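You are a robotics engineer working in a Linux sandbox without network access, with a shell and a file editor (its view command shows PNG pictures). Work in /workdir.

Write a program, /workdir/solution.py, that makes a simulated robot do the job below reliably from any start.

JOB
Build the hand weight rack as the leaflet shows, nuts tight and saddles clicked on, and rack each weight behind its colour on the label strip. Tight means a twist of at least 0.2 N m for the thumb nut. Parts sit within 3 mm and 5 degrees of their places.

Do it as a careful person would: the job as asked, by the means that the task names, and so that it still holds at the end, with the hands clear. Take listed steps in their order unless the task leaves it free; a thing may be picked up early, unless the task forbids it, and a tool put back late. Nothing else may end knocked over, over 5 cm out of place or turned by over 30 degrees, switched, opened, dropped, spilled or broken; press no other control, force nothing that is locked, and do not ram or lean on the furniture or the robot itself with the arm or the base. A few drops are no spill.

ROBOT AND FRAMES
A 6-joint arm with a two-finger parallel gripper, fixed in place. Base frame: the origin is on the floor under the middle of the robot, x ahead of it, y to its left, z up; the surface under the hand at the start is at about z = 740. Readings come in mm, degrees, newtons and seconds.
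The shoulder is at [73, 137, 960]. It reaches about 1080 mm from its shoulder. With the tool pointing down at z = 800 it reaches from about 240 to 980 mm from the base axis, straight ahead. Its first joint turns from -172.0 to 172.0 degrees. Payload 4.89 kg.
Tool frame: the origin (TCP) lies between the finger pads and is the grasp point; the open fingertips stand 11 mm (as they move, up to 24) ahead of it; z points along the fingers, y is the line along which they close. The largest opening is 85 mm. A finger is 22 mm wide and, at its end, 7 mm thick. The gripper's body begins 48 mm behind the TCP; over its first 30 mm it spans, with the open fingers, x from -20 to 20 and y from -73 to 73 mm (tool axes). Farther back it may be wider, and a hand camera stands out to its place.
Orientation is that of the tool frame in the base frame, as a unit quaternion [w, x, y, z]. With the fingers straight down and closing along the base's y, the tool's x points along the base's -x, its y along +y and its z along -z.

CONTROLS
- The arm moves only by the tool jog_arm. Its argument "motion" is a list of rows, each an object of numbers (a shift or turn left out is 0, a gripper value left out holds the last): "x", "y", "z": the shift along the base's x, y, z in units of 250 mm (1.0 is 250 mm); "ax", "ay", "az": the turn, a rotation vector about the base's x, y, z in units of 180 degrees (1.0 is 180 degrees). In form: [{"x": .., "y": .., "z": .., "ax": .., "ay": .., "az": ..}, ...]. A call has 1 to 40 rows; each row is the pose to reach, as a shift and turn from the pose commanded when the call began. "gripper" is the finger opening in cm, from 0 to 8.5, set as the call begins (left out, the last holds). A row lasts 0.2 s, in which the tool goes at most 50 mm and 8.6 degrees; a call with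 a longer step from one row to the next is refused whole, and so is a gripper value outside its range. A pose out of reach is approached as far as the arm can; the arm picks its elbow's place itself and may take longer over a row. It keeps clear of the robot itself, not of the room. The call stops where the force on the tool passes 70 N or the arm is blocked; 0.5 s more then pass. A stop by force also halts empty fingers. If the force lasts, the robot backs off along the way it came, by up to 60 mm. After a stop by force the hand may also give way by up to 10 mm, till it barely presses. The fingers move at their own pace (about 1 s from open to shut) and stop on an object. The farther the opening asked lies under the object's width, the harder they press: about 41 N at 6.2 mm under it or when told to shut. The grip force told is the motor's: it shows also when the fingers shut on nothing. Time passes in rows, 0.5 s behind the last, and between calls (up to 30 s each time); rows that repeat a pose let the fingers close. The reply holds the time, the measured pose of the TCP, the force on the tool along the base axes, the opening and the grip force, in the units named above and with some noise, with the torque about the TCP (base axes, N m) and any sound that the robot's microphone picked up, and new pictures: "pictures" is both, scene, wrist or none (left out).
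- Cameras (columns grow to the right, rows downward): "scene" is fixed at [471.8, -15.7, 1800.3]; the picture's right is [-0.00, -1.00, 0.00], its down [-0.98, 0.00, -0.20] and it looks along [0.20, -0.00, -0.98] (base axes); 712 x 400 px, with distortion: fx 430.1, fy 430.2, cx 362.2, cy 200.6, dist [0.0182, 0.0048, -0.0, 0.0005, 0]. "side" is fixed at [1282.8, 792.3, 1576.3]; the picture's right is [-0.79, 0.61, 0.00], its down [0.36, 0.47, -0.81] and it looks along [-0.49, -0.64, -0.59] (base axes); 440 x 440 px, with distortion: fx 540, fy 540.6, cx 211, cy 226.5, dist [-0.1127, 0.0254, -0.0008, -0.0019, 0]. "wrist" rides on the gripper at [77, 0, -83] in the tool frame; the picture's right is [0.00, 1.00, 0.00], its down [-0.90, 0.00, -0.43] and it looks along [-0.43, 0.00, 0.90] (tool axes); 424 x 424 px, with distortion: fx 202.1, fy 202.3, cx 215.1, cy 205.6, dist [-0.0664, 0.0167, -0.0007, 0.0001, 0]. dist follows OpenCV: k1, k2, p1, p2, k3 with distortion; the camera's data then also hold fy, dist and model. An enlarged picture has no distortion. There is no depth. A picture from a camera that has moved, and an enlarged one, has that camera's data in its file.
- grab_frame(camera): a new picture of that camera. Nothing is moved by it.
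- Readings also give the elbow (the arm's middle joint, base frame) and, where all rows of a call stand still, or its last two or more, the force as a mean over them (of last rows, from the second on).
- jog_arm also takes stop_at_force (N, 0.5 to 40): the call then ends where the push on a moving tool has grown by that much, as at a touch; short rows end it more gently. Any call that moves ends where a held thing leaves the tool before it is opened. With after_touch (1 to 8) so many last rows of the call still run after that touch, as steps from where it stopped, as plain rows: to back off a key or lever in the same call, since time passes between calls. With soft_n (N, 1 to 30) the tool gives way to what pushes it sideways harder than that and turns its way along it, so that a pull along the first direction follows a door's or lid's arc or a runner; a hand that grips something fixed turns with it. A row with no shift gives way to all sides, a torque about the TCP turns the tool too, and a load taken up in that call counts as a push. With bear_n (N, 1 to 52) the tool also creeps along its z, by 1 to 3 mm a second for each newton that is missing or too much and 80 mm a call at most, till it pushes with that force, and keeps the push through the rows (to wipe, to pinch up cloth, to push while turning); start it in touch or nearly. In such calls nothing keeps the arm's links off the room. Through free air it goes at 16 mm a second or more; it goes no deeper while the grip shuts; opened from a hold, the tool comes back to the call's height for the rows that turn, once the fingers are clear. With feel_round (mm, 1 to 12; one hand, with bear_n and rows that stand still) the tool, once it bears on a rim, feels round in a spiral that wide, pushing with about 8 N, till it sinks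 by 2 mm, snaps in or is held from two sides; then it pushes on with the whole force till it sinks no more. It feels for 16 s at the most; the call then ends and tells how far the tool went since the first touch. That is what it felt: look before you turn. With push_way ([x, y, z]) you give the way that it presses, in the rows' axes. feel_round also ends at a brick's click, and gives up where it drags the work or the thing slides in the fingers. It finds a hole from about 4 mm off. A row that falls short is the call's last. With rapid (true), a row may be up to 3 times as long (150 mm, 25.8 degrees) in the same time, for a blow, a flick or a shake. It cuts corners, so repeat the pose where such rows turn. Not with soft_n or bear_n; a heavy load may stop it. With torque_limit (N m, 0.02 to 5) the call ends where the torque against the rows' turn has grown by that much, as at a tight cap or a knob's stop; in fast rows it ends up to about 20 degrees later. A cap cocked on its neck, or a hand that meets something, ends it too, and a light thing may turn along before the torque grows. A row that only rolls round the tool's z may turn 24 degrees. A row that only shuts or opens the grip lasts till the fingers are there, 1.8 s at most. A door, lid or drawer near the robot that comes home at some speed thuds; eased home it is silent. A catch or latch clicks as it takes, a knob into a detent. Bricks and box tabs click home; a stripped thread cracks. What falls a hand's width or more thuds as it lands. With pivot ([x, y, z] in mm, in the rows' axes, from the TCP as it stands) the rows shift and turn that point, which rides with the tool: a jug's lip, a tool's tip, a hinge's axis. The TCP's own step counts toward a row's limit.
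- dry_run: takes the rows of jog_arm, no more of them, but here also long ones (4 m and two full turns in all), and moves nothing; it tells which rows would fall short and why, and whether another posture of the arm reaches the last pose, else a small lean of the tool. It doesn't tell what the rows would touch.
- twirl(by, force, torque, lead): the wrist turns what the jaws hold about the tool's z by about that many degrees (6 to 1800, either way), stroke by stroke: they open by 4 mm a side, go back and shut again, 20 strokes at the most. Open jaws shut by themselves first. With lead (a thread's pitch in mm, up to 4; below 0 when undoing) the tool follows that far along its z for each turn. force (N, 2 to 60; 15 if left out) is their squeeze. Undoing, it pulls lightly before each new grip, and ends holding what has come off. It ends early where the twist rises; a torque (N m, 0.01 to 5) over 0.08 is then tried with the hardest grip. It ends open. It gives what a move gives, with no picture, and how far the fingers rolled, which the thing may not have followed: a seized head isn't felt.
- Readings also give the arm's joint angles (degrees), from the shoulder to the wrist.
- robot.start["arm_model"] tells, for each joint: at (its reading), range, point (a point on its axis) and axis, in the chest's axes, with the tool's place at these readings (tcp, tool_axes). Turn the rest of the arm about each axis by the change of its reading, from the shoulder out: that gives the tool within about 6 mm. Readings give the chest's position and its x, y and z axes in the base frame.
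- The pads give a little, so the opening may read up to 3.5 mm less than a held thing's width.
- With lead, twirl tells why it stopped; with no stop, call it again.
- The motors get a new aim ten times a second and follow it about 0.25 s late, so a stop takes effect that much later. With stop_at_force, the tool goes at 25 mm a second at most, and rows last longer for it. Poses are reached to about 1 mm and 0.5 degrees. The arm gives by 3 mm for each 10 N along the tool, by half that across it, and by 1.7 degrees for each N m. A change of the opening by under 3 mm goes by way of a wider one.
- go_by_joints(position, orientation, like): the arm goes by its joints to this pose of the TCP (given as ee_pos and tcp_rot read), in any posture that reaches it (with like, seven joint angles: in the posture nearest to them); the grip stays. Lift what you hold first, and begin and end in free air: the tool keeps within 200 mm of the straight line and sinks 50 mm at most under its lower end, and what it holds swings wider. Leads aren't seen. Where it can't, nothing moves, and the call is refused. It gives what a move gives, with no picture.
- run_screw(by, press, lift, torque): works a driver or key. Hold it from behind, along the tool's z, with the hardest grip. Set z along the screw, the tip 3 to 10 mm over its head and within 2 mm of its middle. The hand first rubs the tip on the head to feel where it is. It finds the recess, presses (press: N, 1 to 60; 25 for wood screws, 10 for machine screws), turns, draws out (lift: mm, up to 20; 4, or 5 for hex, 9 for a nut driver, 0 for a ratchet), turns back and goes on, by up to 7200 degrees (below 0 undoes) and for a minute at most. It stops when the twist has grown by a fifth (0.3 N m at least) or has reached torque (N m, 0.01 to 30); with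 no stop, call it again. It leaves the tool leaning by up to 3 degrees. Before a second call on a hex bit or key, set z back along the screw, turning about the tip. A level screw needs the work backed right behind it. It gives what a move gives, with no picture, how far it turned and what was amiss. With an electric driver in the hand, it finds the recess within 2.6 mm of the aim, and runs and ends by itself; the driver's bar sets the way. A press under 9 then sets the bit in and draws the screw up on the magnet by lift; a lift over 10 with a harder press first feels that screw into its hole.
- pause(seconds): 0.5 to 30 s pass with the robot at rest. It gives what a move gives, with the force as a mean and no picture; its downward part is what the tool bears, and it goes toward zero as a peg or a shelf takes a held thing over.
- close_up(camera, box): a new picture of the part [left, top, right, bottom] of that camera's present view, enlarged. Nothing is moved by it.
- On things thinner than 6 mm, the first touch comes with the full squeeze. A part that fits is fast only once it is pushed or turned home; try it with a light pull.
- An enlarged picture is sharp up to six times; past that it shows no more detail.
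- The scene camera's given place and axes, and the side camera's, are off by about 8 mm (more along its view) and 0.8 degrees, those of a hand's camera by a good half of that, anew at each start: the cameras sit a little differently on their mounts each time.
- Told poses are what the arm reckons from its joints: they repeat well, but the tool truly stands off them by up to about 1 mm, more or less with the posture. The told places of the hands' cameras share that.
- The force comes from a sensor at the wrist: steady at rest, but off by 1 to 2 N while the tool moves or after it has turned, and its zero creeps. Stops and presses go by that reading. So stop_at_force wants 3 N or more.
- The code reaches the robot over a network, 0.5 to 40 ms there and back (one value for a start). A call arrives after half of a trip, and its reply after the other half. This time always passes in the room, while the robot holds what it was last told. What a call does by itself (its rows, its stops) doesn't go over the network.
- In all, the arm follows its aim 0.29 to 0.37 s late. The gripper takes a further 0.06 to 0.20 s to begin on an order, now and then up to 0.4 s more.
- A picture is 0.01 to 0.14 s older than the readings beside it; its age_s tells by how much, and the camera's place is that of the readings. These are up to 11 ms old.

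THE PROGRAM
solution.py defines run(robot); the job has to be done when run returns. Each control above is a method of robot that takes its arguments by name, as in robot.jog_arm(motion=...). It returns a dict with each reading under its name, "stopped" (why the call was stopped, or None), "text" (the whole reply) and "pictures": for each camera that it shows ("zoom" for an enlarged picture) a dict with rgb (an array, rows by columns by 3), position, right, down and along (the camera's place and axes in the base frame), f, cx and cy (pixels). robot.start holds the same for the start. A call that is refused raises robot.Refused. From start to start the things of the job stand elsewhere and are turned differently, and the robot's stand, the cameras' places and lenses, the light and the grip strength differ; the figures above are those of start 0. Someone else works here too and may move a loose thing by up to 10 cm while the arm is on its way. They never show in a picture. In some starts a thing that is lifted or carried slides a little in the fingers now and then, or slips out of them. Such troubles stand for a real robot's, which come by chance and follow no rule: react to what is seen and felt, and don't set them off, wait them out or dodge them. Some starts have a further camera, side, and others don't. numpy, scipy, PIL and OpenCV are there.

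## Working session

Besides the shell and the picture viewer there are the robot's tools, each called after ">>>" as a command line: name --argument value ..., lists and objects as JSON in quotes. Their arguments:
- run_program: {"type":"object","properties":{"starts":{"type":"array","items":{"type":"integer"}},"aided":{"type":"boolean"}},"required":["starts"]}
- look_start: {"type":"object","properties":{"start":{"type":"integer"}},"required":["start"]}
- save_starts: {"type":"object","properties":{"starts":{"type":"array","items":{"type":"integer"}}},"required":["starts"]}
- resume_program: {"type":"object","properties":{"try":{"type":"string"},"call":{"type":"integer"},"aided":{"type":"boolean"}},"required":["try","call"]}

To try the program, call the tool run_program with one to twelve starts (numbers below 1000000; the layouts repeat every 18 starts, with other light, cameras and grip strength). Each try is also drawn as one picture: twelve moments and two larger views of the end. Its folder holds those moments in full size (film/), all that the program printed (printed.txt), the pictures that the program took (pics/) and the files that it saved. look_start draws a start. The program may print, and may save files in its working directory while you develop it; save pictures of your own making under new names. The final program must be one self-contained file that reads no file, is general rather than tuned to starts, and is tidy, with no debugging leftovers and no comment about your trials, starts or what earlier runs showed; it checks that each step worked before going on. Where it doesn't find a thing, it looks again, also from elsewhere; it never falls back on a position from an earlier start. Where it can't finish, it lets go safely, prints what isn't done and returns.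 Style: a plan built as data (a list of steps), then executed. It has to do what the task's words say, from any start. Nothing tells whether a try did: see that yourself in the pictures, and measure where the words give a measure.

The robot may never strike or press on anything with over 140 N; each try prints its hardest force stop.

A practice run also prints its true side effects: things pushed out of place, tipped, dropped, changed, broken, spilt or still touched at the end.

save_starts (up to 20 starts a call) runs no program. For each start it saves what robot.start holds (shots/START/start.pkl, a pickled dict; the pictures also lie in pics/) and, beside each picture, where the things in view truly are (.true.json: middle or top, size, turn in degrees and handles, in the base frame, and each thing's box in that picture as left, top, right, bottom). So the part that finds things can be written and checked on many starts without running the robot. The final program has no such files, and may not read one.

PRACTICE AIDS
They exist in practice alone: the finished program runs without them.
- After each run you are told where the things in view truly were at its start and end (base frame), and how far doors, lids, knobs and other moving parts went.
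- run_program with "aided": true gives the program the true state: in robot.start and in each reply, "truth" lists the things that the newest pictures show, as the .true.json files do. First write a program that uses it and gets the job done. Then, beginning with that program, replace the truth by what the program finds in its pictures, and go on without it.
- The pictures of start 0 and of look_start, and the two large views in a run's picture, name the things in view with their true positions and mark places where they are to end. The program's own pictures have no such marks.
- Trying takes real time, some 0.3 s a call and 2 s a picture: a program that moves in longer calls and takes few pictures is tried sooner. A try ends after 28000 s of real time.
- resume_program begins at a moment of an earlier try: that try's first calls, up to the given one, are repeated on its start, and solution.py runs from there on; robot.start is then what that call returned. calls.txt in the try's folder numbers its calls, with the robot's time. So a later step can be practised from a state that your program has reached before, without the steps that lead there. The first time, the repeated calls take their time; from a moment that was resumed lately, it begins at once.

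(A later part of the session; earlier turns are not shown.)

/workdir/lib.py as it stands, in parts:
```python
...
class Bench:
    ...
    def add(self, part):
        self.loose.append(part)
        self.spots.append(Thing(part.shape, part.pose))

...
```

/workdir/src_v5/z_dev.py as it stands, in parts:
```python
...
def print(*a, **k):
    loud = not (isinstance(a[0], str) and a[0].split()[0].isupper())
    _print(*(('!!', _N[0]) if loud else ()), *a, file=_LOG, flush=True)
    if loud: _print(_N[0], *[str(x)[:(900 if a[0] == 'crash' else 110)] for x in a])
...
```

>>> run_program --starts '[212,213,214,215,216,217,218,219,220,221,222,223]' --aided true

```text
start 212: the program ran to its end; ended at 574 s after 417 calls; force stops 0; side effects: none; picture: runs/019_start212/film.png
truly, at the start (base frame, mm): hand weight rack frame middle [710.0, -204.0, 780.0], turned -128.0 degrees; rack rail middle [626.0, -71.0, 751.0], turned -135.0 degrees; rack rail middle [575.0, -53.0, 751.0], turned -137.0 degrees; label strip middle [552.0, 1.0, 747.0], turned -138.0 degrees; vinyl hand weight middle [906.0, 81.0, 761.0], turned -52.0 degrees; vinyl hand weight middle [818.0, 235.0, 761.0], turned -43.0 degrees; vinyl hand weight middle [998.0, 42.0, 764.0], turned -57.0 degrees; vinyl hand weight middle [880.0, 172.0, 764.0], turned -41.0 degrees; thumb nut middle [679.0, 150.0, 749.0], turned -130.0 degrees; rack saddle middle [396.0, -227.0, 754.0], turned -130.0 degrees; rack saddle middle [379.0, -155.0, 754.0], turned -131.0 degrees; rack saddle middle [456.0, -300.0, 754.0], turned -26.0 degrees; rack saddle middle [526.0, -400.0, 754.0], turned 176.0 degrees; thumb nut middle [869.0, -35.0, 749.0], turned 117.0 degrees; rack saddle middle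 [305.0, -257.0, 754.0], turned -59.0 degrees; rack saddle middle [346.0, -357.0, 754.0], turned -101.0 degrees
truly, at the end (base frame, mm): hand weight rack frame middle [710.0, -204.0, 780.0], turned -128.0 degrees; rack rail middle [682.0, -183.0, 801.0], turned -128.0 degrees; rack rail middle [765.0, -247.0, 801.0], turned 52.0 degrees; label strip middle [653.0, -161.0, 765.0], turned -128.0 degrees; vinyl hand weight middle [906.0, 81.0, 761.0], turned -52.0 degrees; vinyl hand weight middle [818.0, 235.0, 761.0], turned -43.0 degrees; vinyl hand weight middle [998.0, 42.0, 764.0], turned -57.0 degrees; vinyl hand weight middle [880.0, 172.0, 764.0], turned -41.0 degrees; thumb nut middle [679.0, 150.0, 749.0], turned -130.0 degrees; rack saddle middle [396.0, -227.0, 754.0], turned -130.0 degrees; rack saddle middle [379.0, -155.0, 754.0], turned -131.0 degrees; rack saddle middle [456.0, -300.0, 754.0], turned -26.0 degrees; rack saddle middle [526.0, -400.0, 754.0], turned 176.0 degrees; thumb nut middle [869.0, -35.0, 749.0], turned 117.0 degrees; rack saddle middle [305.0, -257.0, 754.0], turned -59.0 degrees; rack saddle middle [346.0, -357.0, 754.0], turned -101.0 degrees
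106 drop label strip plain 7 of 10 [  1. -72.  89.]
106 label strip: the label strip has slipped
219 drop front rail tilt 5 of 9 [-10. -76. 118.]
219 front rail: the rail has slipped
368 drop back rail tilt 4 of 14 [ -10. -101.  117.]
368 back rail: the rail has slipped
417 built 3

start 213: the program ran to its end; ended at 957 s after 573 calls; force stops 0; side effects: none; picture: runs/019_start213/film.png
truly, at the start (base frame, mm): hand weight rack frame middle [707.0, -285.0, 780.0], turned -128.0 degrees; rack rail middle [592.0, -171.0, 751.0], turned -136.0 degrees; rack rail middle [555.0, -135.0, 751.0], turned -137.0 degrees; label strip middle [527.0, -92.0, 747.0], turned -136.0 degrees; vinyl hand weight middle [953.0, 37.0, 761.0], turned -13.0 degrees; vinyl hand weight middle [809.0, 185.0, 761.0], turned -34.0 degrees; vinyl hand weight middle [958.0, -120.0, 764.0], turned -44.0 degrees; vinyl hand weight middle [873.0, 108.0, 764.0], turned -41.0 degrees; thumb nut middle [791.0, 29.0, 749.0], turned -99.0 degrees; rack saddle middle [373.0, -285.0, 754.0], turned 70.0 degrees; rack saddle middle [439.0, -344.0, 754.0], turned -38.0 degrees; rack saddle middle [478.0, -414.0, 754.0], turned -135.0 degrees; rack saddle middle [598.0, -525.0, 754.0], turned -16.0 degrees; thumb nut middle [812.0, -27.0, 749.0], turned -132.0 degrees; rack saddle middle [293.0, -309.0, 754.0], turned -142.0 degrees; rack saddle middle [355.0, -419.0, 754.0], turned -116.0 degrees
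truly, at the end (base frame, mm): hand weight rack frame middle [707.0, -285.0, 780.0], turned -128.0 degrees; rack rail middle [762.0, -328.0, 801.0], turned -128.0 degrees; rack rail middle [680.0, -265.0, 801.0], turned 52.0 degrees; label strip middle [651.0, -243.0, 765.0], turned -128.0 degrees; vinyl hand weight middle [953.0, 37.0, 761.0], turned -13.0 degrees; vinyl hand weight middle [809.0, 185.0, 761.0], turned -34.0 degrees; vinyl hand weight middle [958.0, -120.0, 764.0], turned -44.0 degrees; vinyl hand weight middle [873.0, 108.0, 764.0], turned -41.0 degrees; thumb nut middle [791.0, 29.0, 749.0], turned -99.0 degrees; rack saddle middle [373.0, -285.0, 754.0], turned 70.0 degrees; rack saddle middle [439.0, -344.0, 754.0], turned -38.0 degrees; rack saddle middle [478.0, -414.0, 754.0], turned -135.0 degrees; rack saddle middle [598.0, -525.0, 754.0], turned -16.0 degrees; thumb nut middle [812.0, -27.0, 749.0], turned -132.0 degrees; rack saddle middle [293.0, -309.0, 754.0], turned -142.0 degrees; rack saddle middle [355.0, -419.0, 754.0], turned -116.0 degrees
113 drop label strip tilt 4 of 10 [ -18. -155.   71.]
113 label strip: the label strip has slipped
183 label strip: the label strip is not seen in the fingers
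302 drop front rail plain 6 of 10 [  0. -35. 131.]
302 front rail: the rail has slipped
489 drop back rail tilt 4 of 13 [-13. -80. 125.]
489 back rail: the rail has slipped
573 built 3

start 214: the program ran to its end; ended at 666 s after 476 calls; force stops 0; side effects: none; picture: runs/019_start214/film.png
truly, at the start (base frame, mm): hand weight rack frame middle [552.0, -294.0, 780.0], turned -138.0 degrees; rack rail middle [471.0, -164.0, 751.0], turned -131.0 degrees; rack rail middle [428.0, -131.0, 751.0], turned -135.0 degrees; label strip middle [392.0, -75.0, 747.0], turned -136.0 degrees; vinyl hand weight middle [821.0, 5.0, 761.0], turned -45.0 degrees; vinyl hand weight middle [601.0, 131.0, 761.0], turned -50.0 degrees; vinyl hand weight middle [866.0, -57.0, 764.0], turned -40.0 degrees; vinyl hand weight middle [746.0, 106.0, 764.0], turned -40.0 degrees; thumb nut middle [527.0, 42.0, 749.0], turned -156.0 degrees; rack saddle middle [228.0, -263.0, 754.0], turned -140.0 degrees; rack saddle middle [253.0, -327.0, 754.0], turned -137.0 degrees; rack saddle middle [345.0, -441.0, 754.0], turned -137.0 degrees; rack saddle middle [414.0, -504.0, 754.0], turned 19.0 degrees; thumb nut middle [722.0, -104.0, 749.0], turned -130.0 degrees; rack saddle middle [118.0, -382.0, 754.0], turned -115.0 degrees; rack saddle middle [207.0, -436.0, 754.0], turned -78.0 degrees
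truly, at the end (base frame, mm): hand weight rack frame middle [552.0, -294.0, 780.0], turned -138.0 degrees; rack rail middle [598.0, -346.0, 801.0], turned 42.0 degrees; rack rail middle [528.0, -268.0, 801.0], turned -138.0 degrees; label strip middle [504.0, -242.0, 765.0], turned -137.0 degrees; vinyl hand weight middle [821.0, 5.0, 761.0], turned -45.0 degrees; vinyl hand weight middle [601.0, 131.0, 761.0], turned -50.0 degrees; vinyl hand weight middle [866.0, -57.0, 764.0], turned -40.0 degrees; vinyl hand weight middle [746.0, 106.0, 764.0], turned -40.0 degrees; thumb nut middle [527.0, 42.0, 749.0], turned -156.0 degrees; rack saddle middle [228.0, -263.0, 754.0], turned -140.0 degrees; rack saddle middle [253.0, -327.0, 754.0], turned -137.0 degrees; rack saddle middle [345.0, -441.0, 754.0], turned -137.0 degrees; rack saddle middle [414.0, -504.0, 754.0], turned 19.0 degrees; thumb nut middle [722.0, -104.0, 749.0], turned -130.0 degrees; rack saddle middle [118.0, -382.0, 754.0], turned -115.0 degrees; rack saddle middle [207.0, -436.0, 754.0], turned -78.0 degrees
146 drop label strip tilt 9 of 11 [ -0. -71.  88.]
146 label strip: the label strip has slipped
270 drop front rail tilt 6 of 9 [ -1. -56. 126.]
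270 front rail: the rail has slipped
387 drop back rail plain 3 of 12 [-13. -31. 131.]
387 back rail: the rail has slipped
476 built 3

start 215: the program ran to its end; ended at 850 s after 541 calls; force stops 0; side effects: none; picture: runs/019_start215/film.png
truly, at the start (base frame, mm): hand weight rack frame middle [639.0, -295.0, 780.0], turned -131.0 degrees; rack rail middle [568.0, -145.0, 751.0], turned -134.0 degrees; rack rail middle [499.0, -131.0, 751.0], turned -135.0 degrees; label strip middle [465.0, -103.0, 747.0], turned -134.0 degrees; vinyl hand weight middle [869.0, 39.0, 761.0], turned -35.0 degrees; vinyl hand weight middle [657.0, 120.0, 761.0], turned -47.0 degrees; vinyl hand weight middle [934.0, -71.0, 764.0], turned -13.0 degrees; vinyl hand weight middle [779.0, 73.0, 764.0], turned -52.0 degrees; thumb nut middle [593.0, 41.0, 749.0], turned -175.0 degrees; rack saddle middle [306.0, -299.0, 754.0], turned -134.0 degrees; rack saddle middle [403.0, -321.0, 754.0], turned 82.0 degrees; rack saddle middle [401.0, -420.0, 754.0], turned -114.0 degrees; rack saddle middle [494.0, -541.0, 754.0], turned -156.0 degrees; thumb nut middle [826.0, -142.0, 749.0], turned 167.0 degrees; rack saddle middle [217.0, -363.0, 754.0], turned 151.0 degrees; rack saddle middle [350.0, -385.0, 754.0], turned -132.0 degrees
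truly, at the end (base frame, mm): hand weight rack frame middle [639.0, -295.0, 780.0], turned -131.0 degrees; rack rail middle [691.0, -340.0, 801.0], turned -131.0 degrees; rack rail middle [612.0, -273.0, 801.0], turned -131.0 degrees; label strip middle [585.0, -250.0, 765.0], turned -131.0 degrees; vinyl hand weight middle [869.0, 39.0, 761.0], turned -35.0 degrees; vinyl hand weight middle [657.0, 120.0, 761.0], turned -47.0 degrees; vinyl hand weight middle [934.0, -71.0, 764.0], turned -13.0 degrees; vinyl hand weight middle [779.0, 73.0, 764.0], turned -52.0 degrees; thumb nut middle [593.0, 41.0, 749.0], turned -175.0 degrees; rack saddle middle [306.0, -299.0, 754.0], turned -134.0 degrees; rack saddle middle [399.0, -318.0, 754.0], turned 76.0 degrees; rack saddle middle [401.0, -420.0, 754.0], turned -114.0 degrees; rack saddle middle [494.0, -541.0, 754.0], turned -156.0 degrees; thumb nut middle [826.0, -142.0, 749.0], turned 167.0 degrees; rack saddle middle [217.0, -363.0, 754.0], turned 151.0 degrees; rack saddle middle [350.0, -385.0, 754.0], turned -132.0 degrees
111 drop label strip tilt 4 of 10 [ -14. -155.   70.]
111 label strip: the label strip has slipped
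226 drop front rail plain 6 of 8 [ -1. -35. 132.]
226 front rail: the rail has slipped
347 drop back rail tilt 8 of 10 [ -1.  69. 124.]
347 back rail: the rail has slipped
541 built 3

start 216: the program ran to its end; ended at 598 s after 423 calls; force stops 0; side effects: none; picture: runs/019_start216/film.png
truly, at the start (base frame, mm): hand weight rack frame middle [734.0, -176.0, 780.0], turned -135.0 degrees; rack rail middle [647.0, -77.0, 751.0], turned -132.0 degrees; rack rail middle [605.0, -21.0, 751.0], turned -135.0 degrees; label strip middle [586.0, 37.0, 747.0], turned -131.0 degrees; vinyl hand weight middle [939.0, 38.0, 761.0], turned -64.0 degrees; vinyl hand weight middle [820.0, 250.0, 761.0], turned -28.0 degrees; vinyl hand weight middle [1037.0, -19.0, 764.0], turned -29.0 degrees; vinyl hand weight middle [886.0, 177.0, 764.0], turned -48.0 degrees; thumb nut middle [751.0, 171.0, 749.0], turned -132.0 degrees; rack saddle middle [421.0, -172.0, 754.0], turned -162.0 degrees; rack saddle middle [457.0, -268.0, 754.0], turned 163.0 degrees; rack saddle middle [530.0, -319.0, 754.0], turned 55.0 degrees; rack saddle middle [577.0, -376.0, 754.0], turned -153.0 degrees; thumb nut middle [839.0, 79.0, 749.0], turned -150.0 degrees; rack saddle middle [336.0, -213.0, 754.0], turned -121.0 degrees; rack saddle middle [386.0, -302.0, 754.0], turned -135.0 degrees
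truly, at the end (base frame, mm): hand weight rack frame middle [733.0, -176.0, 780.0], turned -135.0 degrees; rack rail middle [782.0, -225.0, 801.0], turned -135.0 degrees; rack rail middle [709.0, -151.0, 801.0], turned -135.0 degrees; label strip middle [683.0, -125.0, 765.0], turned -135.0 degrees; vinyl hand weight middle [939.0, 38.0, 761.0], turned -64.0 degrees; vinyl hand weight middle [820.0, 250.0, 761.0], turned -28.0 degrees; vinyl hand weight middle [1037.0, -19.0, 764.0], turned -29.0 degrees; vinyl hand weight middle [886.0, 177.0, 764.0], turned -48.0 degrees; thumb nut middle [751.0, 171.0, 749.0], turned -132.0 degrees; rack saddle middle [421.0, -172.0, 754.0], turned -162.0 degrees; rack saddle middle [457.0, -268.0, 754.0], turned 163.0 degrees; rack saddle middle [530.0, -319.0, 754.0], turned 55.0 degrees; rack saddle middle [577.0, -376.0, 754.0], turned -153.0 degrees; thumb nut middle [839.0, 79.0, 749.0], turned -150.0 degrees; rack saddle middle [336.0, -213.0, 754.0], turned -121.0 degrees; rack saddle middle [386.0, -302.0, 754.0], turned -135.0 degrees
108 drop label strip tilt 0 of 10 [ -40. -236.   70.]
108 label strip: the label strip has slipped
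243 drop front rail tilt 0 of 9 [ -15. -181.   78.]
243 front rail: the rail has slipped
331 drop back rail plain 2 of 11 [ -4. -31. 130.]
331 back rail: the rail has slipped
423 built 3

start 217: the program ran to its end; ended at 1104 s after 650 calls; force stops 0; side effects: none; picture: runs/019_start217/film.png
truly, at the start (base frame, mm): hand weight rack frame middle [700.0, -131.0, 780.0], turned -133.0 degrees; rack rail middle [600.0, -56.0, 751.0], turned -134.0 degrees; rack rail middle [561.0, -8.0, 751.0], turned -140.0 degrees; label strip middle [501.0, 34.0, 747.0], turned -139.0 degrees; vinyl hand weight middle [935.0, 128.0, 761.0], turned -74.0 degrees; vinyl hand weight middle [818.0, 311.0, 761.0], turned -45.0 degrees; vinyl hand weight middle [1046.0, 56.0, 764.0], turned -73.0 degrees; vinyl hand weight middle [885.0, 256.0, 764.0], turned -42.0 degrees; thumb nut middle [783.0, 185.0, 749.0], turned -133.0 degrees; rack saddle middle [347.0, -157.0, 754.0], turned -156.0 degrees; rack saddle middle [411.0, -200.0, 754.0], turned -122.0 degrees; rack saddle middle [463.0, -273.0, 754.0], turned 107.0 degrees; rack saddle middle [583.0, -374.0, 754.0], turned -155.0 degrees; thumb nut middle [721.0, 157.0, 749.0], turned 91.0 degrees; rack saddle middle [295.0, -238.0, 754.0], turned -113.0 degrees; rack saddle middle [337.0, -334.0, 754.0], turned -143.0 degrees
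truly, at the end (base frame, mm): hand weight rack frame middle [700.0, -131.0, 780.0], turned -133.0 degrees; rack rail middle [751.0, -178.0, 801.0], turned -133.0 degrees; rack rail middle [674.0, -108.0, 801.0], turned -132.0 degrees; label strip middle [647.0, -84.0, 765.0], turned -133.0 degrees; vinyl hand weight middle [935.0, 128.0, 761.0], turned -74.0 degrees; vinyl hand weight middle [818.0, 311.0, 761.0], turned -45.0 degrees; vinyl hand weight middle [1046.0, 56.0, 764.0], turned -73.0 degrees; vinyl hand weight middle [885.0, 256.0, 764.0], turned -42.0 degrees; thumb nut middle [783.0, 185.0, 749.0], turned -133.0 degrees; rack saddle middle [347.0, -157.0, 754.0], turned -156.0 degrees; rack saddle middle [411.0, -200.0, 754.0], turned -122.0 degrees; rack saddle middle [463.0, -273.0, 754.0], turned 107.0 degrees; rack saddle middle [583.0, -374.0, 754.0], turned -155.0 degrees; thumb nut middle [721.0, 157.0, 749.0], turned 91.0 degrees; rack saddle middle [295.0, -238.0, 754.0], turned -113.0 degrees; rack saddle middle [337.0, -334.0, 754.0], turned -143.0 degrees
107 drop label strip tilt 3 of 10 [   6. -175.   70.]
107 label strip: the label strip has slipped
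224 drop front rail tilt 6 of 8 [ -1. -35. 124.]
224 front rail: the rail has slipped
399 drop back rail tilt 2 of 12 [  8. -95.  91.]
399 back rail: the rail has slipped
650 built 3

start 218: the program ran to its end; ended at 533 s after 404 calls; force stops 0; side effects: none; picture: runs/019_start218/film.png
truly, at the start (base frame, mm): hand weight rack frame middle [800.0, -203.0, 780.0], turned -138.0 degrees; rack rail middle [670.0, -127.0, 751.0], turned -135.0 degrees; rack rail middle [617.0, -81.0, 751.0], turned -131.0 degrees; label strip middle [577.0, -28.0, 747.0], turned -133.0 degrees; vinyl hand weight middle [981.0, 70.0, 761.0], turned -35.0 degrees; vinyl hand weight middle [853.0, 246.0, 761.0], turned -45.0 degrees; vinyl hand weight middle [1062.0, 8.0, 764.0], turned -52.0 degrees; vinyl hand weight middle [946.0, 185.0, 764.0], turned -46.0 degrees; thumb nut middle [760.0, 86.0, 749.0], turned 31.0 degrees; rack saddle middle [449.0, -245.0, 754.0], turned -130.0 degrees; rack saddle middle [492.0, -287.0, 754.0], turned -139.0 degrees; rack saddle middle [545.0, -341.0, 754.0], turned -127.0 degrees; rack saddle middle [653.0, -447.0, 754.0], turned -146.0 degrees; thumb nut middle [826.0, 62.0, 749.0], turned -124.0 degrees; rack saddle middle [356.0, -295.0, 754.0], turned -119.0 degrees; rack saddle middle [404.0, -212.0, 754.0], turned -125.0 degrees
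truly, at the end (base frame, mm): hand weight rack frame middle [800.0, -203.0, 780.0], turned -138.0 degrees; rack rail middle [846.0, -254.0, 801.0], turned -138.0 degrees; rack rail middle [776.0, -178.0, 801.0], turned -138.0 degrees; label strip middle [752.0, -150.0, 765.0], turned -137.0 degrees; vinyl hand weight middle [981.0, 70.0, 761.0], turned -35.0 degrees; vinyl hand weight middle [853.0, 246.0, 761.0], turned -45.0 degrees; vinyl hand weight middle [1062.0, 8.0, 764.0], turned -52.0 degrees; vinyl hand weight middle [946.0, 185.0, 764.0], turned -46.0 degrees; thumb nut middle [760.0, 86.0, 749.0], turned 31.0 degrees; rack saddle middle [449.0, -245.0, 754.0], turned -130.0 degrees; rack saddle middle [492.0, -287.0, 754.0], turned -139.0 degrees; rack saddle middle [545.0, -341.0, 754.0], turned -127.0 degrees; rack saddle middle [653.0, -447.0, 754.0], turned -146.0 degrees; thumb nut middle [826.0, 62.0, 749.0], turned -124.0 degrees; rack saddle middle [356.0, -295.0, 754.0], turned -119.0 degrees; rack saddle middle [404.0, -212.0, 754.0], turned -125.0 degrees
96 drop label strip plain 4 of 11 [  14. -134.   71.]
96 label strip: the label strip has slipped
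217 drop front rail tilt 9 of 11 [  1. -35. 130.]
217 front rail: the rail has slipped
341 drop back rail tilt 2 of 10 [ 29. -58. 124.]
341 back rail: the rail has slipped
404 built 3

start 219: the program ran to its end; ended at 434 s after 342 calls; force stops 0; side effects: none; picture: runs/019_start219/film.png
truly, at the start (base frame, mm): hand weight rack frame middle [693.0, -148.0, 780.0], turned 42.0 degrees; rack rail middle [602.0, -28.0, 751.0], turned -137.0 degrees; rack rail middle [568.0, 16.0, 751.0], turned -133.0 degrees; label strip middle [514.0, 39.0, 747.0], turned -131.0 degrees; vinyl hand weight middle [915.0, 183.0, 761.0], turned -38.0 degrees; vinyl hand weight middle [746.0, 270.0, 761.0], turned -42.0 degrees; vinyl hand weight middle [1016.0, 73.0, 764.0], turned -11.0 degrees; vinyl hand weight middle [846.0, 243.0, 764.0], turned -42.0 degrees; thumb nut middle [767.0, 168.0, 749.0], turned -122.0 degrees; rack saddle middle [370.0, -165.0, 754.0], turned -152.0 degrees; rack saddle middle [446.0, -212.0, 754.0], turned -137.0 degrees; rack saddle middle [464.0, -279.0, 754.0], turned -130.0 degrees; rack saddle middle [575.0, -370.0, 754.0], turned -146.0 degrees; thumb nut middle [806.0, 62.0, 749.0], turned -119.0 degrees; rack saddle middle [293.0, -224.0, 754.0], turned 161.0 degrees; rack saddle middle [360.0, -292.0, 754.0], turned -157.0 degrees
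truly, at the end (base frame, mm): hand weight rack frame middle [693.0, -148.0, 780.0], turned 42.0 degrees; rack rail middle [647.0, -96.0, 801.0], turned -138.0 degrees; rack rail middle [717.0, -174.0, 801.0], turned -138.0 degrees; label strip middle [741.0, -201.0, 765.0], turned 42.0 degrees; vinyl hand weight middle [915.0, 183.0, 761.0], turned -38.0 degrees; vinyl hand weight middle [746.0, 270.0, 761.0], turned -42.0 degrees; vinyl hand weight middle [1016.0, 73.0, 764.0], turned -11.0 degrees; vinyl hand weight middle [846.0, 243.0, 764.0], turned -42.0 degrees; thumb nut middle [767.0, 168.0, 749.0], turned -122.0 degrees; rack saddle middle [370.0, -165.0, 754.0], turned -152.0 degrees; rack saddle middle [446.0, -212.0, 754.0], turned -137.0 degrees; rack saddle middle [464.0, -279.0, 754.0], turned -130.0 degrees; rack saddle middle [575.0, -370.0, 754.0], turned -146.0 degrees; thumb nut middle [806.0, 62.0, 749.0], turned -119.0 degrees; rack saddle middle [293.0, -224.0, 754.0], turned 161.0 degrees; rack saddle middle [360.0, -292.0, 754.0], turned -157.0 degrees
99 drop label strip plain 3 of 25 [   6. -176.   71.]
99 label strip: the label strip has slipped
222 drop front rail tilt 2 of 9 [-10. -72. 130.]
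222 front rail: the rail has slipped
294 drop back rail plain 1 of 4 [  1. -69. 132.]
294 back rail: the rail has slipped
342 built 3

start 220: the program ran to its end; ended at 519 s after 392 calls; force stops 0; side effects: none; picture: runs/019_start220/film.png
truly, at the start (base frame, mm): hand weight rack frame middle [608.0, -234.0, 780.0], turned -138.0 degrees; rack rail middle [510.0, -131.0, 751.0], turned -132.0 degrees; rack rail middle [448.0, -108.0, 751.0], turned -135.0 degrees; label strip middle [394.0, -92.0, 747.0], turned -136.0 degrees; vinyl hand weight middle [873.0, 10.0, 761.0], turned -43.0 degrees; vinyl hand weight middle [655.0, 178.0, 761.0], turned -39.0 degrees; vinyl hand weight middle [913.0, -79.0, 764.0], turned -42.0 degrees; vinyl hand weight middle [762.0, 146.0, 764.0], turned -41.0 degrees; thumb nut middle [664.0, 60.0, 749.0], turned -150.0 degrees; rack saddle middle [232.0, -236.0, 754.0], turned -116.0 degrees; rack saddle middle [327.0, -309.0, 754.0], turned -126.0 degrees; rack saddle middle [381.0, -379.0, 754.0], turned -93.0 degrees; rack saddle middle [489.0, -454.0, 754.0], turned -103.0 degrees; thumb nut middle [788.0, -59.0, 749.0], turned -133.0 degrees; rack saddle middle [180.0, -356.0, 754.0], turned -127.0 degrees; rack saddle middle [236.0, -428.0, 754.0], turned -153.0 degrees
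truly, at the end (base frame, mm): hand weight rack frame middle [608.0, -234.0, 780.0], turned -138.0 degrees; rack rail middle [654.0, -286.0, 801.0], turned -138.0 degrees; rack rail middle [585.0, -209.0, 801.0], turned -138.0 degrees; label strip middle [560.0, -183.0, 765.0], turned -138.0 degrees; vinyl hand weight middle [873.0, 10.0, 761.0], turned -43.0 degrees; vinyl hand weight middle [655.0, 178.0, 761.0], turned -39.0 degrees; vinyl hand weight middle [913.0, -79.0, 764.0], turned -42.0 degrees; vinyl hand weight middle [762.0, 146.0, 764.0], turned -41.0 degrees; thumb nut middle [664.0, 60.0, 749.0], turned -150.0 degrees; rack saddle middle [233.0, -239.0, 754.0], turned -116.0 degrees; rack saddle middle [327.0, -309.0, 754.0], turned -126.0 degrees; rack saddle middle [381.0, -379.0, 754.0], turned -93.0 degrees; rack saddle middle [489.0, -454.0, 754.0], turned -103.0 degrees; thumb nut middle [788.0, -59.0, 749.0], turned -133.0 degrees; rack saddle middle [180.0, -356.0, 754.0], turned -127.0 degrees; rack saddle middle [236.0, -428.0, 754.0], turned -153.0 degrees
107 drop label strip tilt 8 of 10 [ -1. -71.  89.]
107 label strip: the label strip has slipped
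230 drop front rail tilt 4 of 9 [ 13. -97.  86.]
230 front rail: the rail has slipped
345 drop back rail plain 4 of 11 [  2.   6. 129.]
345 back rail: the rail has slipped
392 built 3

start 221: the program ran to its end; ended at 628 s after 446 calls; force stops 0; side effects: none; picture: runs/019_start221/film.png
truly, at the start (base frame, mm): hand weight rack frame middle [639.0, -279.0, 780.0], turned -138.0 degrees; rack rail middle [540.0, -192.0, 751.0], turned -137.0 degrees; rack rail middle [476.0, -144.0, 751.0], turned -132.0 degrees; label strip middle [447.0, -93.0, 747.0], turned -132.0 degrees; vinyl hand weight middle [898.0, 35.0, 761.0], turned -17.0 degrees; vinyl hand weight middle [726.0, 147.0, 761.0], turned -48.0 degrees; vinyl hand weight middle [974.0, -78.0, 764.0], turned -9.0 degrees; vinyl hand weight middle [810.0, 109.0, 764.0], turned -37.0 degrees; thumb nut middle [693.0, 35.0, 749.0], turned -164.0 degrees; rack saddle middle [287.0, -298.0, 754.0], turned -134.0 degrees; rack saddle middle [360.0, -346.0, 754.0], turned -148.0 degrees; rack saddle middle [399.0, -407.0, 754.0], turned -154.0 degrees; rack saddle middle [492.0, -485.0, 754.0], turned -127.0 degrees; thumb nut middle [780.0, -23.0, 749.0], turned -157.0 degrees; rack saddle middle [191.0, -356.0, 754.0], turned -97.0 degrees; rack saddle middle [282.0, -399.0, 754.0], turned -126.0 degrees
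truly, at the end (base frame, mm): hand weight rack frame middle [639.0, -279.0, 780.0], turned -138.0 degrees; rack rail middle [616.0, -253.0, 801.0], turned -138.0 degrees; rack rail middle [686.0, -331.0, 801.0], turned -138.0 degrees; label strip middle [591.0, -227.0, 765.0], turned -137.0 degrees; vinyl hand weight middle [898.0, 35.0, 761.0], turned -17.0 degrees; vinyl hand weight middle [726.0, 147.0, 761.0], turned -48.0 degrees; vinyl hand weight middle [974.0, -78.0, 764.0], turned -9.0 degrees; vinyl hand weight middle [810.0, 109.0, 764.0], turned -37.0 degrees; thumb nut middle [693.0, 35.0, 749.0], turned -164.0 degrees; rack saddle middle [287.0, -298.0, 754.0], turned -134.0 degrees; rack saddle middle [360.0, -346.0, 754.0], turned -148.0 degrees; rack saddle middle [399.0, -407.0, 754.0], turned -154.0 degrees; rack saddle middle [492.0, -485.0, 754.0], turned -127.0 degrees; thumb nut middle [780.0, -23.0, 749.0], turned -157.0 degrees; rack saddle middle [191.0, -356.0, 754.0], turned -97.0 degrees; rack saddle middle [282.0, -399.0, 754.0], turned -126.0 degrees
116 drop label strip plain 5 of 10 [  1. -93.  89.]
116 label strip: the label strip has slipped
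214 drop front rail tilt 6 of 11 [ 10. -94.  87.]
214 front rail: the rail has slipped
396 drop back rail tilt 7 of 16 [  9. -83. 111.]
396 back rail: the rail has slipped
446 built 3

start 222: the program ran to its end; ended at 574 s after 407 calls; force stops 0; side effects: none; picture: runs/019_start222/film.png
truly, at the start (base frame, mm): hand weight rack frame middle [562.0, -305.0, 780.0], turned -139.0 degrees; rack rail middle [445.0, -212.0, 751.0], turned -141.0 degrees; rack rail middle [431.0, -128.0, 751.0], turned -134.0 degrees; label strip middle [380.0, -88.0, 747.0], turned -136.0 degrees; vinyl hand weight middle [764.0, -29.0, 761.0], turned -41.0 degrees; vinyl hand weight middle [677.0, 188.0, 761.0], turned -35.0 degrees; vinyl hand weight middle [871.0, -64.0, 764.0], turned -59.0 degrees; vinyl hand weight middle [728.0, 120.0, 764.0], turned -48.0 degrees; thumb nut middle [653.0, 27.0, 749.0], turned -164.0 degrees; rack saddle middle [223.0, -231.0, 754.0], turned -134.0 degrees; rack saddle middle [266.0, -353.0, 754.0], turned 142.0 degrees; rack saddle middle [327.0, -424.0, 754.0], turned -135.0 degrees; rack saddle middle [413.0, -499.0, 754.0], turned -132.0 degrees; thumb nut middle [697.0, -6.0, 749.0], turned -133.0 degrees; rack saddle middle [179.0, -352.0, 754.0], turned -53.0 degrees; rack saddle middle [223.0, -432.0, 754.0], turned -127.0 degrees
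truly, at the end (base frame, mm): hand weight rack frame middle [562.0, -305.0, 780.0], turned -139.0 degrees; rack rail middle [607.0, -358.0, 801.0], turned -139.0 degrees; rack rail middle [540.0, -279.0, 801.0], turned -139.0 degrees; label strip middle [515.0, -252.0, 765.0], turned -139.0 degrees; vinyl hand weight middle [764.0, -29.0, 761.0], turned -41.0 degrees; vinyl hand weight middle [677.0, 188.0, 761.0], turned -35.0 degrees; vinyl hand weight middle [871.0, -64.0, 764.0], turned -59.0 degrees; vinyl hand weight middle [728.0, 120.0, 764.0], turned -48.0 degrees; thumb nut middle [653.0, 27.0, 749.0], turned -164.0 degrees; rack saddle middle [223.0, -231.0, 754.0], turned -134.0 degrees; rack saddle middle [266.0, -353.0, 754.0], turned 142.0 degrees; rack saddle middle [327.0, -424.0, 754.0], turned -135.0 degrees; rack saddle middle [413.0, -499.0, 754.0], turned -132.0 degrees; thumb nut middle [697.0, -6.0, 749.0], turned -133.0 degrees; rack saddle middle [179.0, -352.0, 754.0], turned -53.0 degrees; rack saddle middle [223.0, -432.0, 754.0], turned -127.0 degrees
106 drop label strip plain 4 of 11 [  -2. -134.   70.]
106 label strip: the label strip has slipped
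144 label strip: the label strip was not grasped as meant
265 drop front rail tilt 4 of 7 [  5. -53. 132.]
265 front rail: the rail has slipped
344 drop back rail plain 7 of 11 [  1.  69. 132.]
344 back rail: the rail has slipped
407 built 3

start 223: the program ran to its end; ended at 492 s after 389 calls; force stops 0; side effects: none; picture: runs/019_start223/film.png
truly, at the start (base frame, mm): hand weight rack frame middle [782.0, -268.0, 780.0], turned -134.0 degrees; rack rail middle [701.0, -149.0, 751.0], turned 43.0 degrees; rack rail middle [614.0, -147.0, 751.0], turned -134.0 degrees; label strip middle [581.0, -101.0, 747.0], turned -133.0 degrees; vinyl hand weight middle [987.0, 32.0, 761.0], turned -43.0 degrees; vinyl hand weight middle [895.0, 179.0, 761.0], turned -53.0 degrees; vinyl hand weight middle [1083.0, -17.0, 764.0], turned -25.0 degrees; vinyl hand weight middle [918.0, 83.0, 764.0], turned -42.0 degrees; thumb nut middle [741.0, 52.0, 749.0], turned -154.0 degrees; rack saddle middle [436.0, -235.0, 754.0], turned -142.0 degrees; rack saddle middle [507.0, -340.0, 754.0], turned -151.0 degrees; rack saddle middle [588.0, -417.0, 754.0], turned -125.0 degrees; rack saddle middle [630.0, -469.0, 754.0], turned -124.0 degrees; thumb nut middle [909.0, -61.0, 749.0], turned -160.0 degrees; rack saddle middle [387.0, -384.0, 754.0], turned -129.0 degrees; rack saddle middle [424.0, -448.0, 754.0], turned -118.0 degrees
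truly, at the end (base frame, mm): hand weight rack frame middle [782.0, -268.0, 780.0], turned -134.0 degrees; rack rail middle [832.0, -315.0, 801.0], turned 46.0 degrees; rack rail middle [756.0, -244.0, 801.0], turned -134.0 degrees; label strip middle [731.0, -219.0, 765.0], turned -133.0 degrees; vinyl hand weight middle [987.0, 32.0, 761.0], turned -43.0 degrees; vinyl hand weight middle [895.0, 179.0, 761.0], turned -53.0 degrees; vinyl hand weight middle [1083.0, -17.0, 764.0], turned -25.0 degrees; vinyl hand weight middle [918.0, 83.0, 764.0], turned -42.0 degrees; thumb nut middle [741.0, 52.0, 749.0], turned -154.0 degrees; rack saddle middle [436.0, -235.0, 754.0], turned -142.0 degrees; rack saddle middle [507.0, -340.0, 754.0], turned -151.0 degrees; rack saddle middle [588.0, -417.0, 754.0], turned -125.0 degrees; rack saddle middle [630.0, -469.0, 754.0], turned -124.0 degrees; thumb nut middle [909.0, -61.0, 749.0], turned -160.0 degrees; rack saddle middle [387.0, -384.0, 754.0], turned -129.0 degrees; rack saddle middle [424.0, -448.0, 754.0], turned -118.0 degrees
108 drop label strip tilt 6 of 10 [   4. -114.   76.]
108 label strip: the label strip has slipped
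230 drop front rail tilt 1 of 7 [  -9. -108.   84.]
230 front rail: the rail has slipped
329 drop back rail tilt 5 of 11 [ -5. -11. 130.]
329 back rail: the rail has slipped
389 built 3
```

```bash
cd /workdir && cat ev.sh && for s in 213 217 222; do echo == $s; ./ev.sh 019_start$s | cut -c1-170 | head -32; done
```

```text
#!/bin/bash
grep -E "^(IDENT|LAYOUT|TURNOVER|DRAG|!!)" runs/$1/log.txt | grep -v "has slipped" | sed -E 's/label strip/S/g; s/(front |back )?rail/R/g; s/\[([0-9]+), [0-9, ]+\]/\1/; s/([0-9]{2,})\.[0-9]*/\1/g; s/ +/ /g; s/\[ /[/g; s/ \]/]/g; s/the fingers//; s/IDENT/ID/;s/LAYOUT/LAY/' | sed -E "s/(DRAG . \[[^]]*\]).*/\1/; s/cannot get at the ./NOGET/" | cut -c1-50 | awk '{k=$0; gsub(/[0-9]+/,"",k)} {printf "%s | ", $0}' | cut -c1-${W:-1100}; echo
== 213
!! 113 drop S tilt 4 of 10 [-18 -155 71] | ID S 132 0.59 [602 -127 752] up [0. 0.68 -0.73] | DRAG R [-20 22 0.] | ID R 161 0.56 [556 -134 751] up [-0. 0. 1.] | LAY S 0 | 

== 217
!! 107 drop S tilt 3 of 10 [6. -175 70] | ID S 126 0.86 [580 -34 751] up [0. -1. 0.] | LAY S 46 | !! 224 drop R tilt 6 of 8 [-1. -35 124] | ID R 243 0.88 [620 -63 755] up

== 222
!! 106 drop S plain 4 of 11 [-2. -134 70] | ID S 125 0.93 [449 -175 752] up [0. 0.67 -0.74] | LAY S 180 | !! 144 S: the S was not grasped as meant | ID S 163 0.80 [448 -1
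```

```bash
cd /workdir && for s in 213 217 222 215; do echo == $s; W=1500 ./ev.sh 019_start$s; done
```

```text
== 213
!! 113 drop S tilt 4 of 10 [-18 -155 71] | ID S 132 0.59 [602 -127 752] up [0. 0.68 -0.73] | DRAG R [-20 22 0.] | ID R 161 0.56 [556 -134 751] up [-0. 0. 1.] | LAY S 0 | !! 183 S: the S is not seen in  | ID S 201 0.97 [552 -138 764] up [0.06 0.1 0.99] | LAY S 0 | !! 302 drop R plain 6 of 10 [0. -35 131] | ID R 320 0.96 [615 -198 751] up [0. 0.59 -0.81] | DRAG R [-17 17 0.] | ID R 355 0.95 [615 -198 751] up [0. 0.59 -0.81] | LAY R 108 | ID R 392 0.91 [517 -79 752] up [0. -1. -0.] | LAY R 46 | !! 489 drop R tilt 4 of 13 [-13 -80 125] | ID R 509 0.90 [587 -169 752] up [-0. 1. 0.] | LAY R 46 | !! 573 built 3 | 

== 217
!! 107 drop S tilt 3 of 10 [6. -175 70] | ID S 126 0.86 [580 -34 751] up [0. -1. 0.] | LAY S 46 | !! 224 drop R tilt 6 of 8 [-1. -35 124] | ID R 243 0.88 [620 -63 755] up [-0. 0.95 0.32] | DRAG R [-22 21 0.] | ID R 274 0.91 [617 -60 752] up [0. 1. -0.] | DRAG R [-6. 1. 0.] | ID R 302 0.95 [613 -58 752] up [0. -1. 0.] | LAY R 46 | !! 399 drop R tilt 2 of 12 [8. -95 91] | ID R 422 0.99 [600 -44 751] up [0. 0. -1.] | LAY R 144 | ID R 462 0.94 [566 -16 750] up [-0. -0.59 -0.81] | LAY R 108 | ID R 500 0.94 [575 -16 750] up [0. -0.59 -0.81] | LAY R 108 | ID R 538 0.95 [574 -18 750] up [0. 0.59 -0.81] | LAY R 108 | ID R 573 0.88 [566 -11 752] up [0. -1. 0.] | LAY R 46 | ID R 612 0.85 [552 6.17 751] up [-0. 0. 1.] | !! 650 built 3 | 

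== 222
!! 106 drop S plain 4 of 11 [-2. -134 70] | ID S 125 0.93 [449 -175 752] up [0. 0.67 -0.74] | LAY S 180 | !! 144 S: the S was not grasped as meant | ID S 163 0.80 [448 -172 752] up [0. -1. 0.] | LAY S 46 | !! 265 drop R tilt 4 of 7 [5. -53 132] | !! 344 drop R plain 7 of 11 [1. 69 132] | ID R 362 0.85 [571 -321 802] up [-0. 0.01 1.] | !! 407 built 3 | 

== 215
!! 111 drop S tilt 4 of 10 [-14 -155 70] | ID S 130 0.88 [558 -199 752] up [0. -1. 0.] | LAY S 46 | !! 226 drop R plain 6 of 8 [-1. -35 132] | ID R 245 0.92 [559 -213 752] up [-0. 1. 0.] | LAY R 46 | !! 347 drop R tilt 8 of 10 [-1. 69 124] | ID R 370 0.90 [728 -368 751] up [0. 0.59 -0.81] | DRAG R [-12 3. 0.] | ID R 398 0.96 [719 -365 751] up [0. -0.59 -0.81] | LAY R 108 | ID R 438 0.97 [559 -134 751] up [-0. -0.59 -0.81] | LAY R 108 | ID R 475 0.88 [551 -127 752] up [0. 1. -0.] | LAY R 46 | !! 541 built 3 | 
```

```bash
cd /workdir && ls runs | tr '\n' ' ' | cut -c1-1500; echo; grep -h "twirl" runs/01[2-6]*/log.txt | cut -c1-420 | head -8; grep -h "twirl" runs/01[0-7]*/log.txt | sed -E 's/.*gap [0-9.]+ [0-9.]+ //; s/[-0-9.]+/N/g' | sort | uniq -c | sort -rn | head
```

```text
002_start0 003_start12 004_start12 005_start0 005_start114 005_start133 005_start19 005_start38 005_start57 005_start76 005_start95 006_start12 007_start0 007_start12 008_start12 009_start12 010_start12 011_start12 012_start12 013_start12 014_start181 014_start182 014_start183 014_start184 014_start185 014_start187 014_start188 014_start189 014_start190 014_start191 014_start193 014_start195 015_start190 016_start190 017_start182 018_start196 018_start197 018_start198 018_start199 018_start200 018_start201 018_start202 018_start203 018_start204 018_start205 018_start206 018_start211 019_start212 019_start213 019_start214 019_start215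 019_start216 019_start217 019_start218 019_start219 019_start220 019_start221 019_start222 019_start223 mock2 mock3 mock7 

CALL 257 twirl {'by': 1800, 'lead': 1.25, 'torque': 0.4} t 361.0 [711.2, -91.9, 837.8] F [8.3, 6.4, 7.1] M [-0.93, 1.16, -0.1] gap 38.9 0.2  ['fingers rolled: 1080.0', 'strokes: 7']
CALL 258 twirl {'by': 1800, 'lead': 1.25, 'torque': 0.4} t 424.4 [712.0, -92.7, 834.5] F [8.9, 6.4, 7.1] M [-0.94, 1.23, -0.08] gap 38.9 0.1  ['fingers rolled: 900.0', 'strokes: 6']
CALL 259 twirl {'by': 1800, 'lead': 1.25, 'torque': 0.4} t 459.3 [711.7, -92.3, 834.9] F [2.4, 1.6, 1.2] M [-0.25, 0.32, -0.04] gap 38.9 0.1 the twist at the wrist rose to the torque asked for ['fingers rolled: 201.0', 'strokes: 4']
CALL 291 twirl {'by': 1800, 'lead': 1.25, 'torque': 0.4} t 565.9 [526.9, -400.9, 839.0] F [4.2, 2.2, 3.7] M [-0.33, 0.6, -0.05] gap 38.9 0.0  ['fingers rolled: 1040.0', 'strokes: 7']
CALL 292 twirl {'by': 1800, 'lead': 1.25, 'torque': 0.4} t 629.8 [527.6, -401.3, 835.9] F [3.9, 2.9, 3.9] M [-0.4, 0.57, -0.06] gap 38.9 0.0  ['fingers rolled: 900.0', 'strokes: 6']
CALL 293 twirl {'by': 1800, 'lead': 1.25, 'torque': 0.4} t 665.8 [527.6, -401.3, 835.1] F [-2.2, -1.6, -1.9] M [0.22, -0.26, 0.01] gap 38.9 0.1 the twist at the wrist rose to the torque asked for ['fingers rolled: 226.0', 'strokes: 4']
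CALL 254 twirl {'by': 1800, 'lead': 1.25, 'torque': 0.4} t 365.9 [742.2, -137.3, 837.3] F [-1.0, -2.7, -1.8] M [0.37, -0.07, 0.01] gap 38.9 0.1  ['fingers rolled: 1040.0', 'strokes: 7']
CALL 255 twirl {'by': 1800, 'lead': 1.25, 'torque': 0.4} t 432.3 [742.7, -137.3, 835.0] F [-1.2, -2.7, -1.8] M [0.38, -0.13, 0.01] gap 38.9 0.1  ['fingers rolled: 900.0', 'strokes: 6']
     28  ['fingers rolled: N', 'strokes: N']
     14 the twist at the wrist rose to the torque asked for ['fingers rolled: N', 'strokes: N']
```

```bash
cd /workdir && cat ed.py && sed -i -E "s/^(\s+print\('[A-Z]+'.*)$/\1  # dev/" src/[a-f]_*.py && grep -c "# dev" src/*.py && cat > build.sh <<'E'
#!/bin/bash
cd /workdir; cat src/[a-h]_*.py | grep -v '# dev$' > lib.py
if [ "$1" = dev ]; then cat src/[a-h]_*.py src/z_dev.py $2 > solution.py; else cp lib.py solution.py; fi
python3 -m py_compile solution.py
E
./build.sh; awk 'length>120{print FILENAME": "FNR": "$0}' solution.py; python3 -m pyflakes solution.py 2>&1 | head; python3 - <<'E'
import re,ast
s=open('/workdir/solution.py').read()
t=ast.parse(s)
names=set()
for n in ast.walk(t):
    if isinstance(n,(ast.FunctionDef,ast.ClassDef)): names.add(n.name)
    if isinstance(n,ast.Name) and isinstance(n.ctx,ast.Store): names.add(n.id)
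    if isinstance(n,ast.Attribute) and isinstance(n.ctx,ast.Store): names.add(n.attr)
    if isinstance(n,ast.arg): names.add(n.arg)
    if isinstance(n,ast.alias): names.add(n.name)
print([n for n in names if len(re.findall(r'\b'+n+r'\b',s))<2])
E
```

```text
def edit(p,*pairs):
    p='/workdir/src/'+p; s=open(p).read()
    for a,b in zip(pairs[::2],pairs[1::2]):
        if isinstance(a,tuple):
            assert s.count(a[0])==1,(s.count(a[0]),a[0]); i=s.index(a[0]); j=s.index(a[1],i) if a[1] else len(s); s=s[:i]+b+s[j:]
        else:
            assert s.count(a)==1,(s.count(a),a); s=s.replace(a,b)
    open(p,'w').write(s)
src/a_geometry.py:0
src/b_shapes.py:0
src/c_vision.py:0
src/d_arm.py:0
src/e_bench.py:2
src/f_build.py:7
src/z_dev.py:0
solution.py: 182:         flat[:3, :3] = twist(np.r_[0, 0, 0, np.cross(normals[normals[:, 2].argmin()], (0, 0, -1))])[:3, :3] @ flat[:3, :3]
solution.py: 310:                      + [Piece(block((-145, 145), (-12, 12), (z,)), "any", kind) for z, kind in ((14, ON_TOP), (0, BENEATH))],
solution.py: 1752:             seen = fit(views, step.shape, goal @ pose(yaw=yaw_of(inverse(goal) @ seen.pose)), bench.things(), 4, freedom)
python3.13: No module named pyflakes
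['__post_init__', 'numpy']
```

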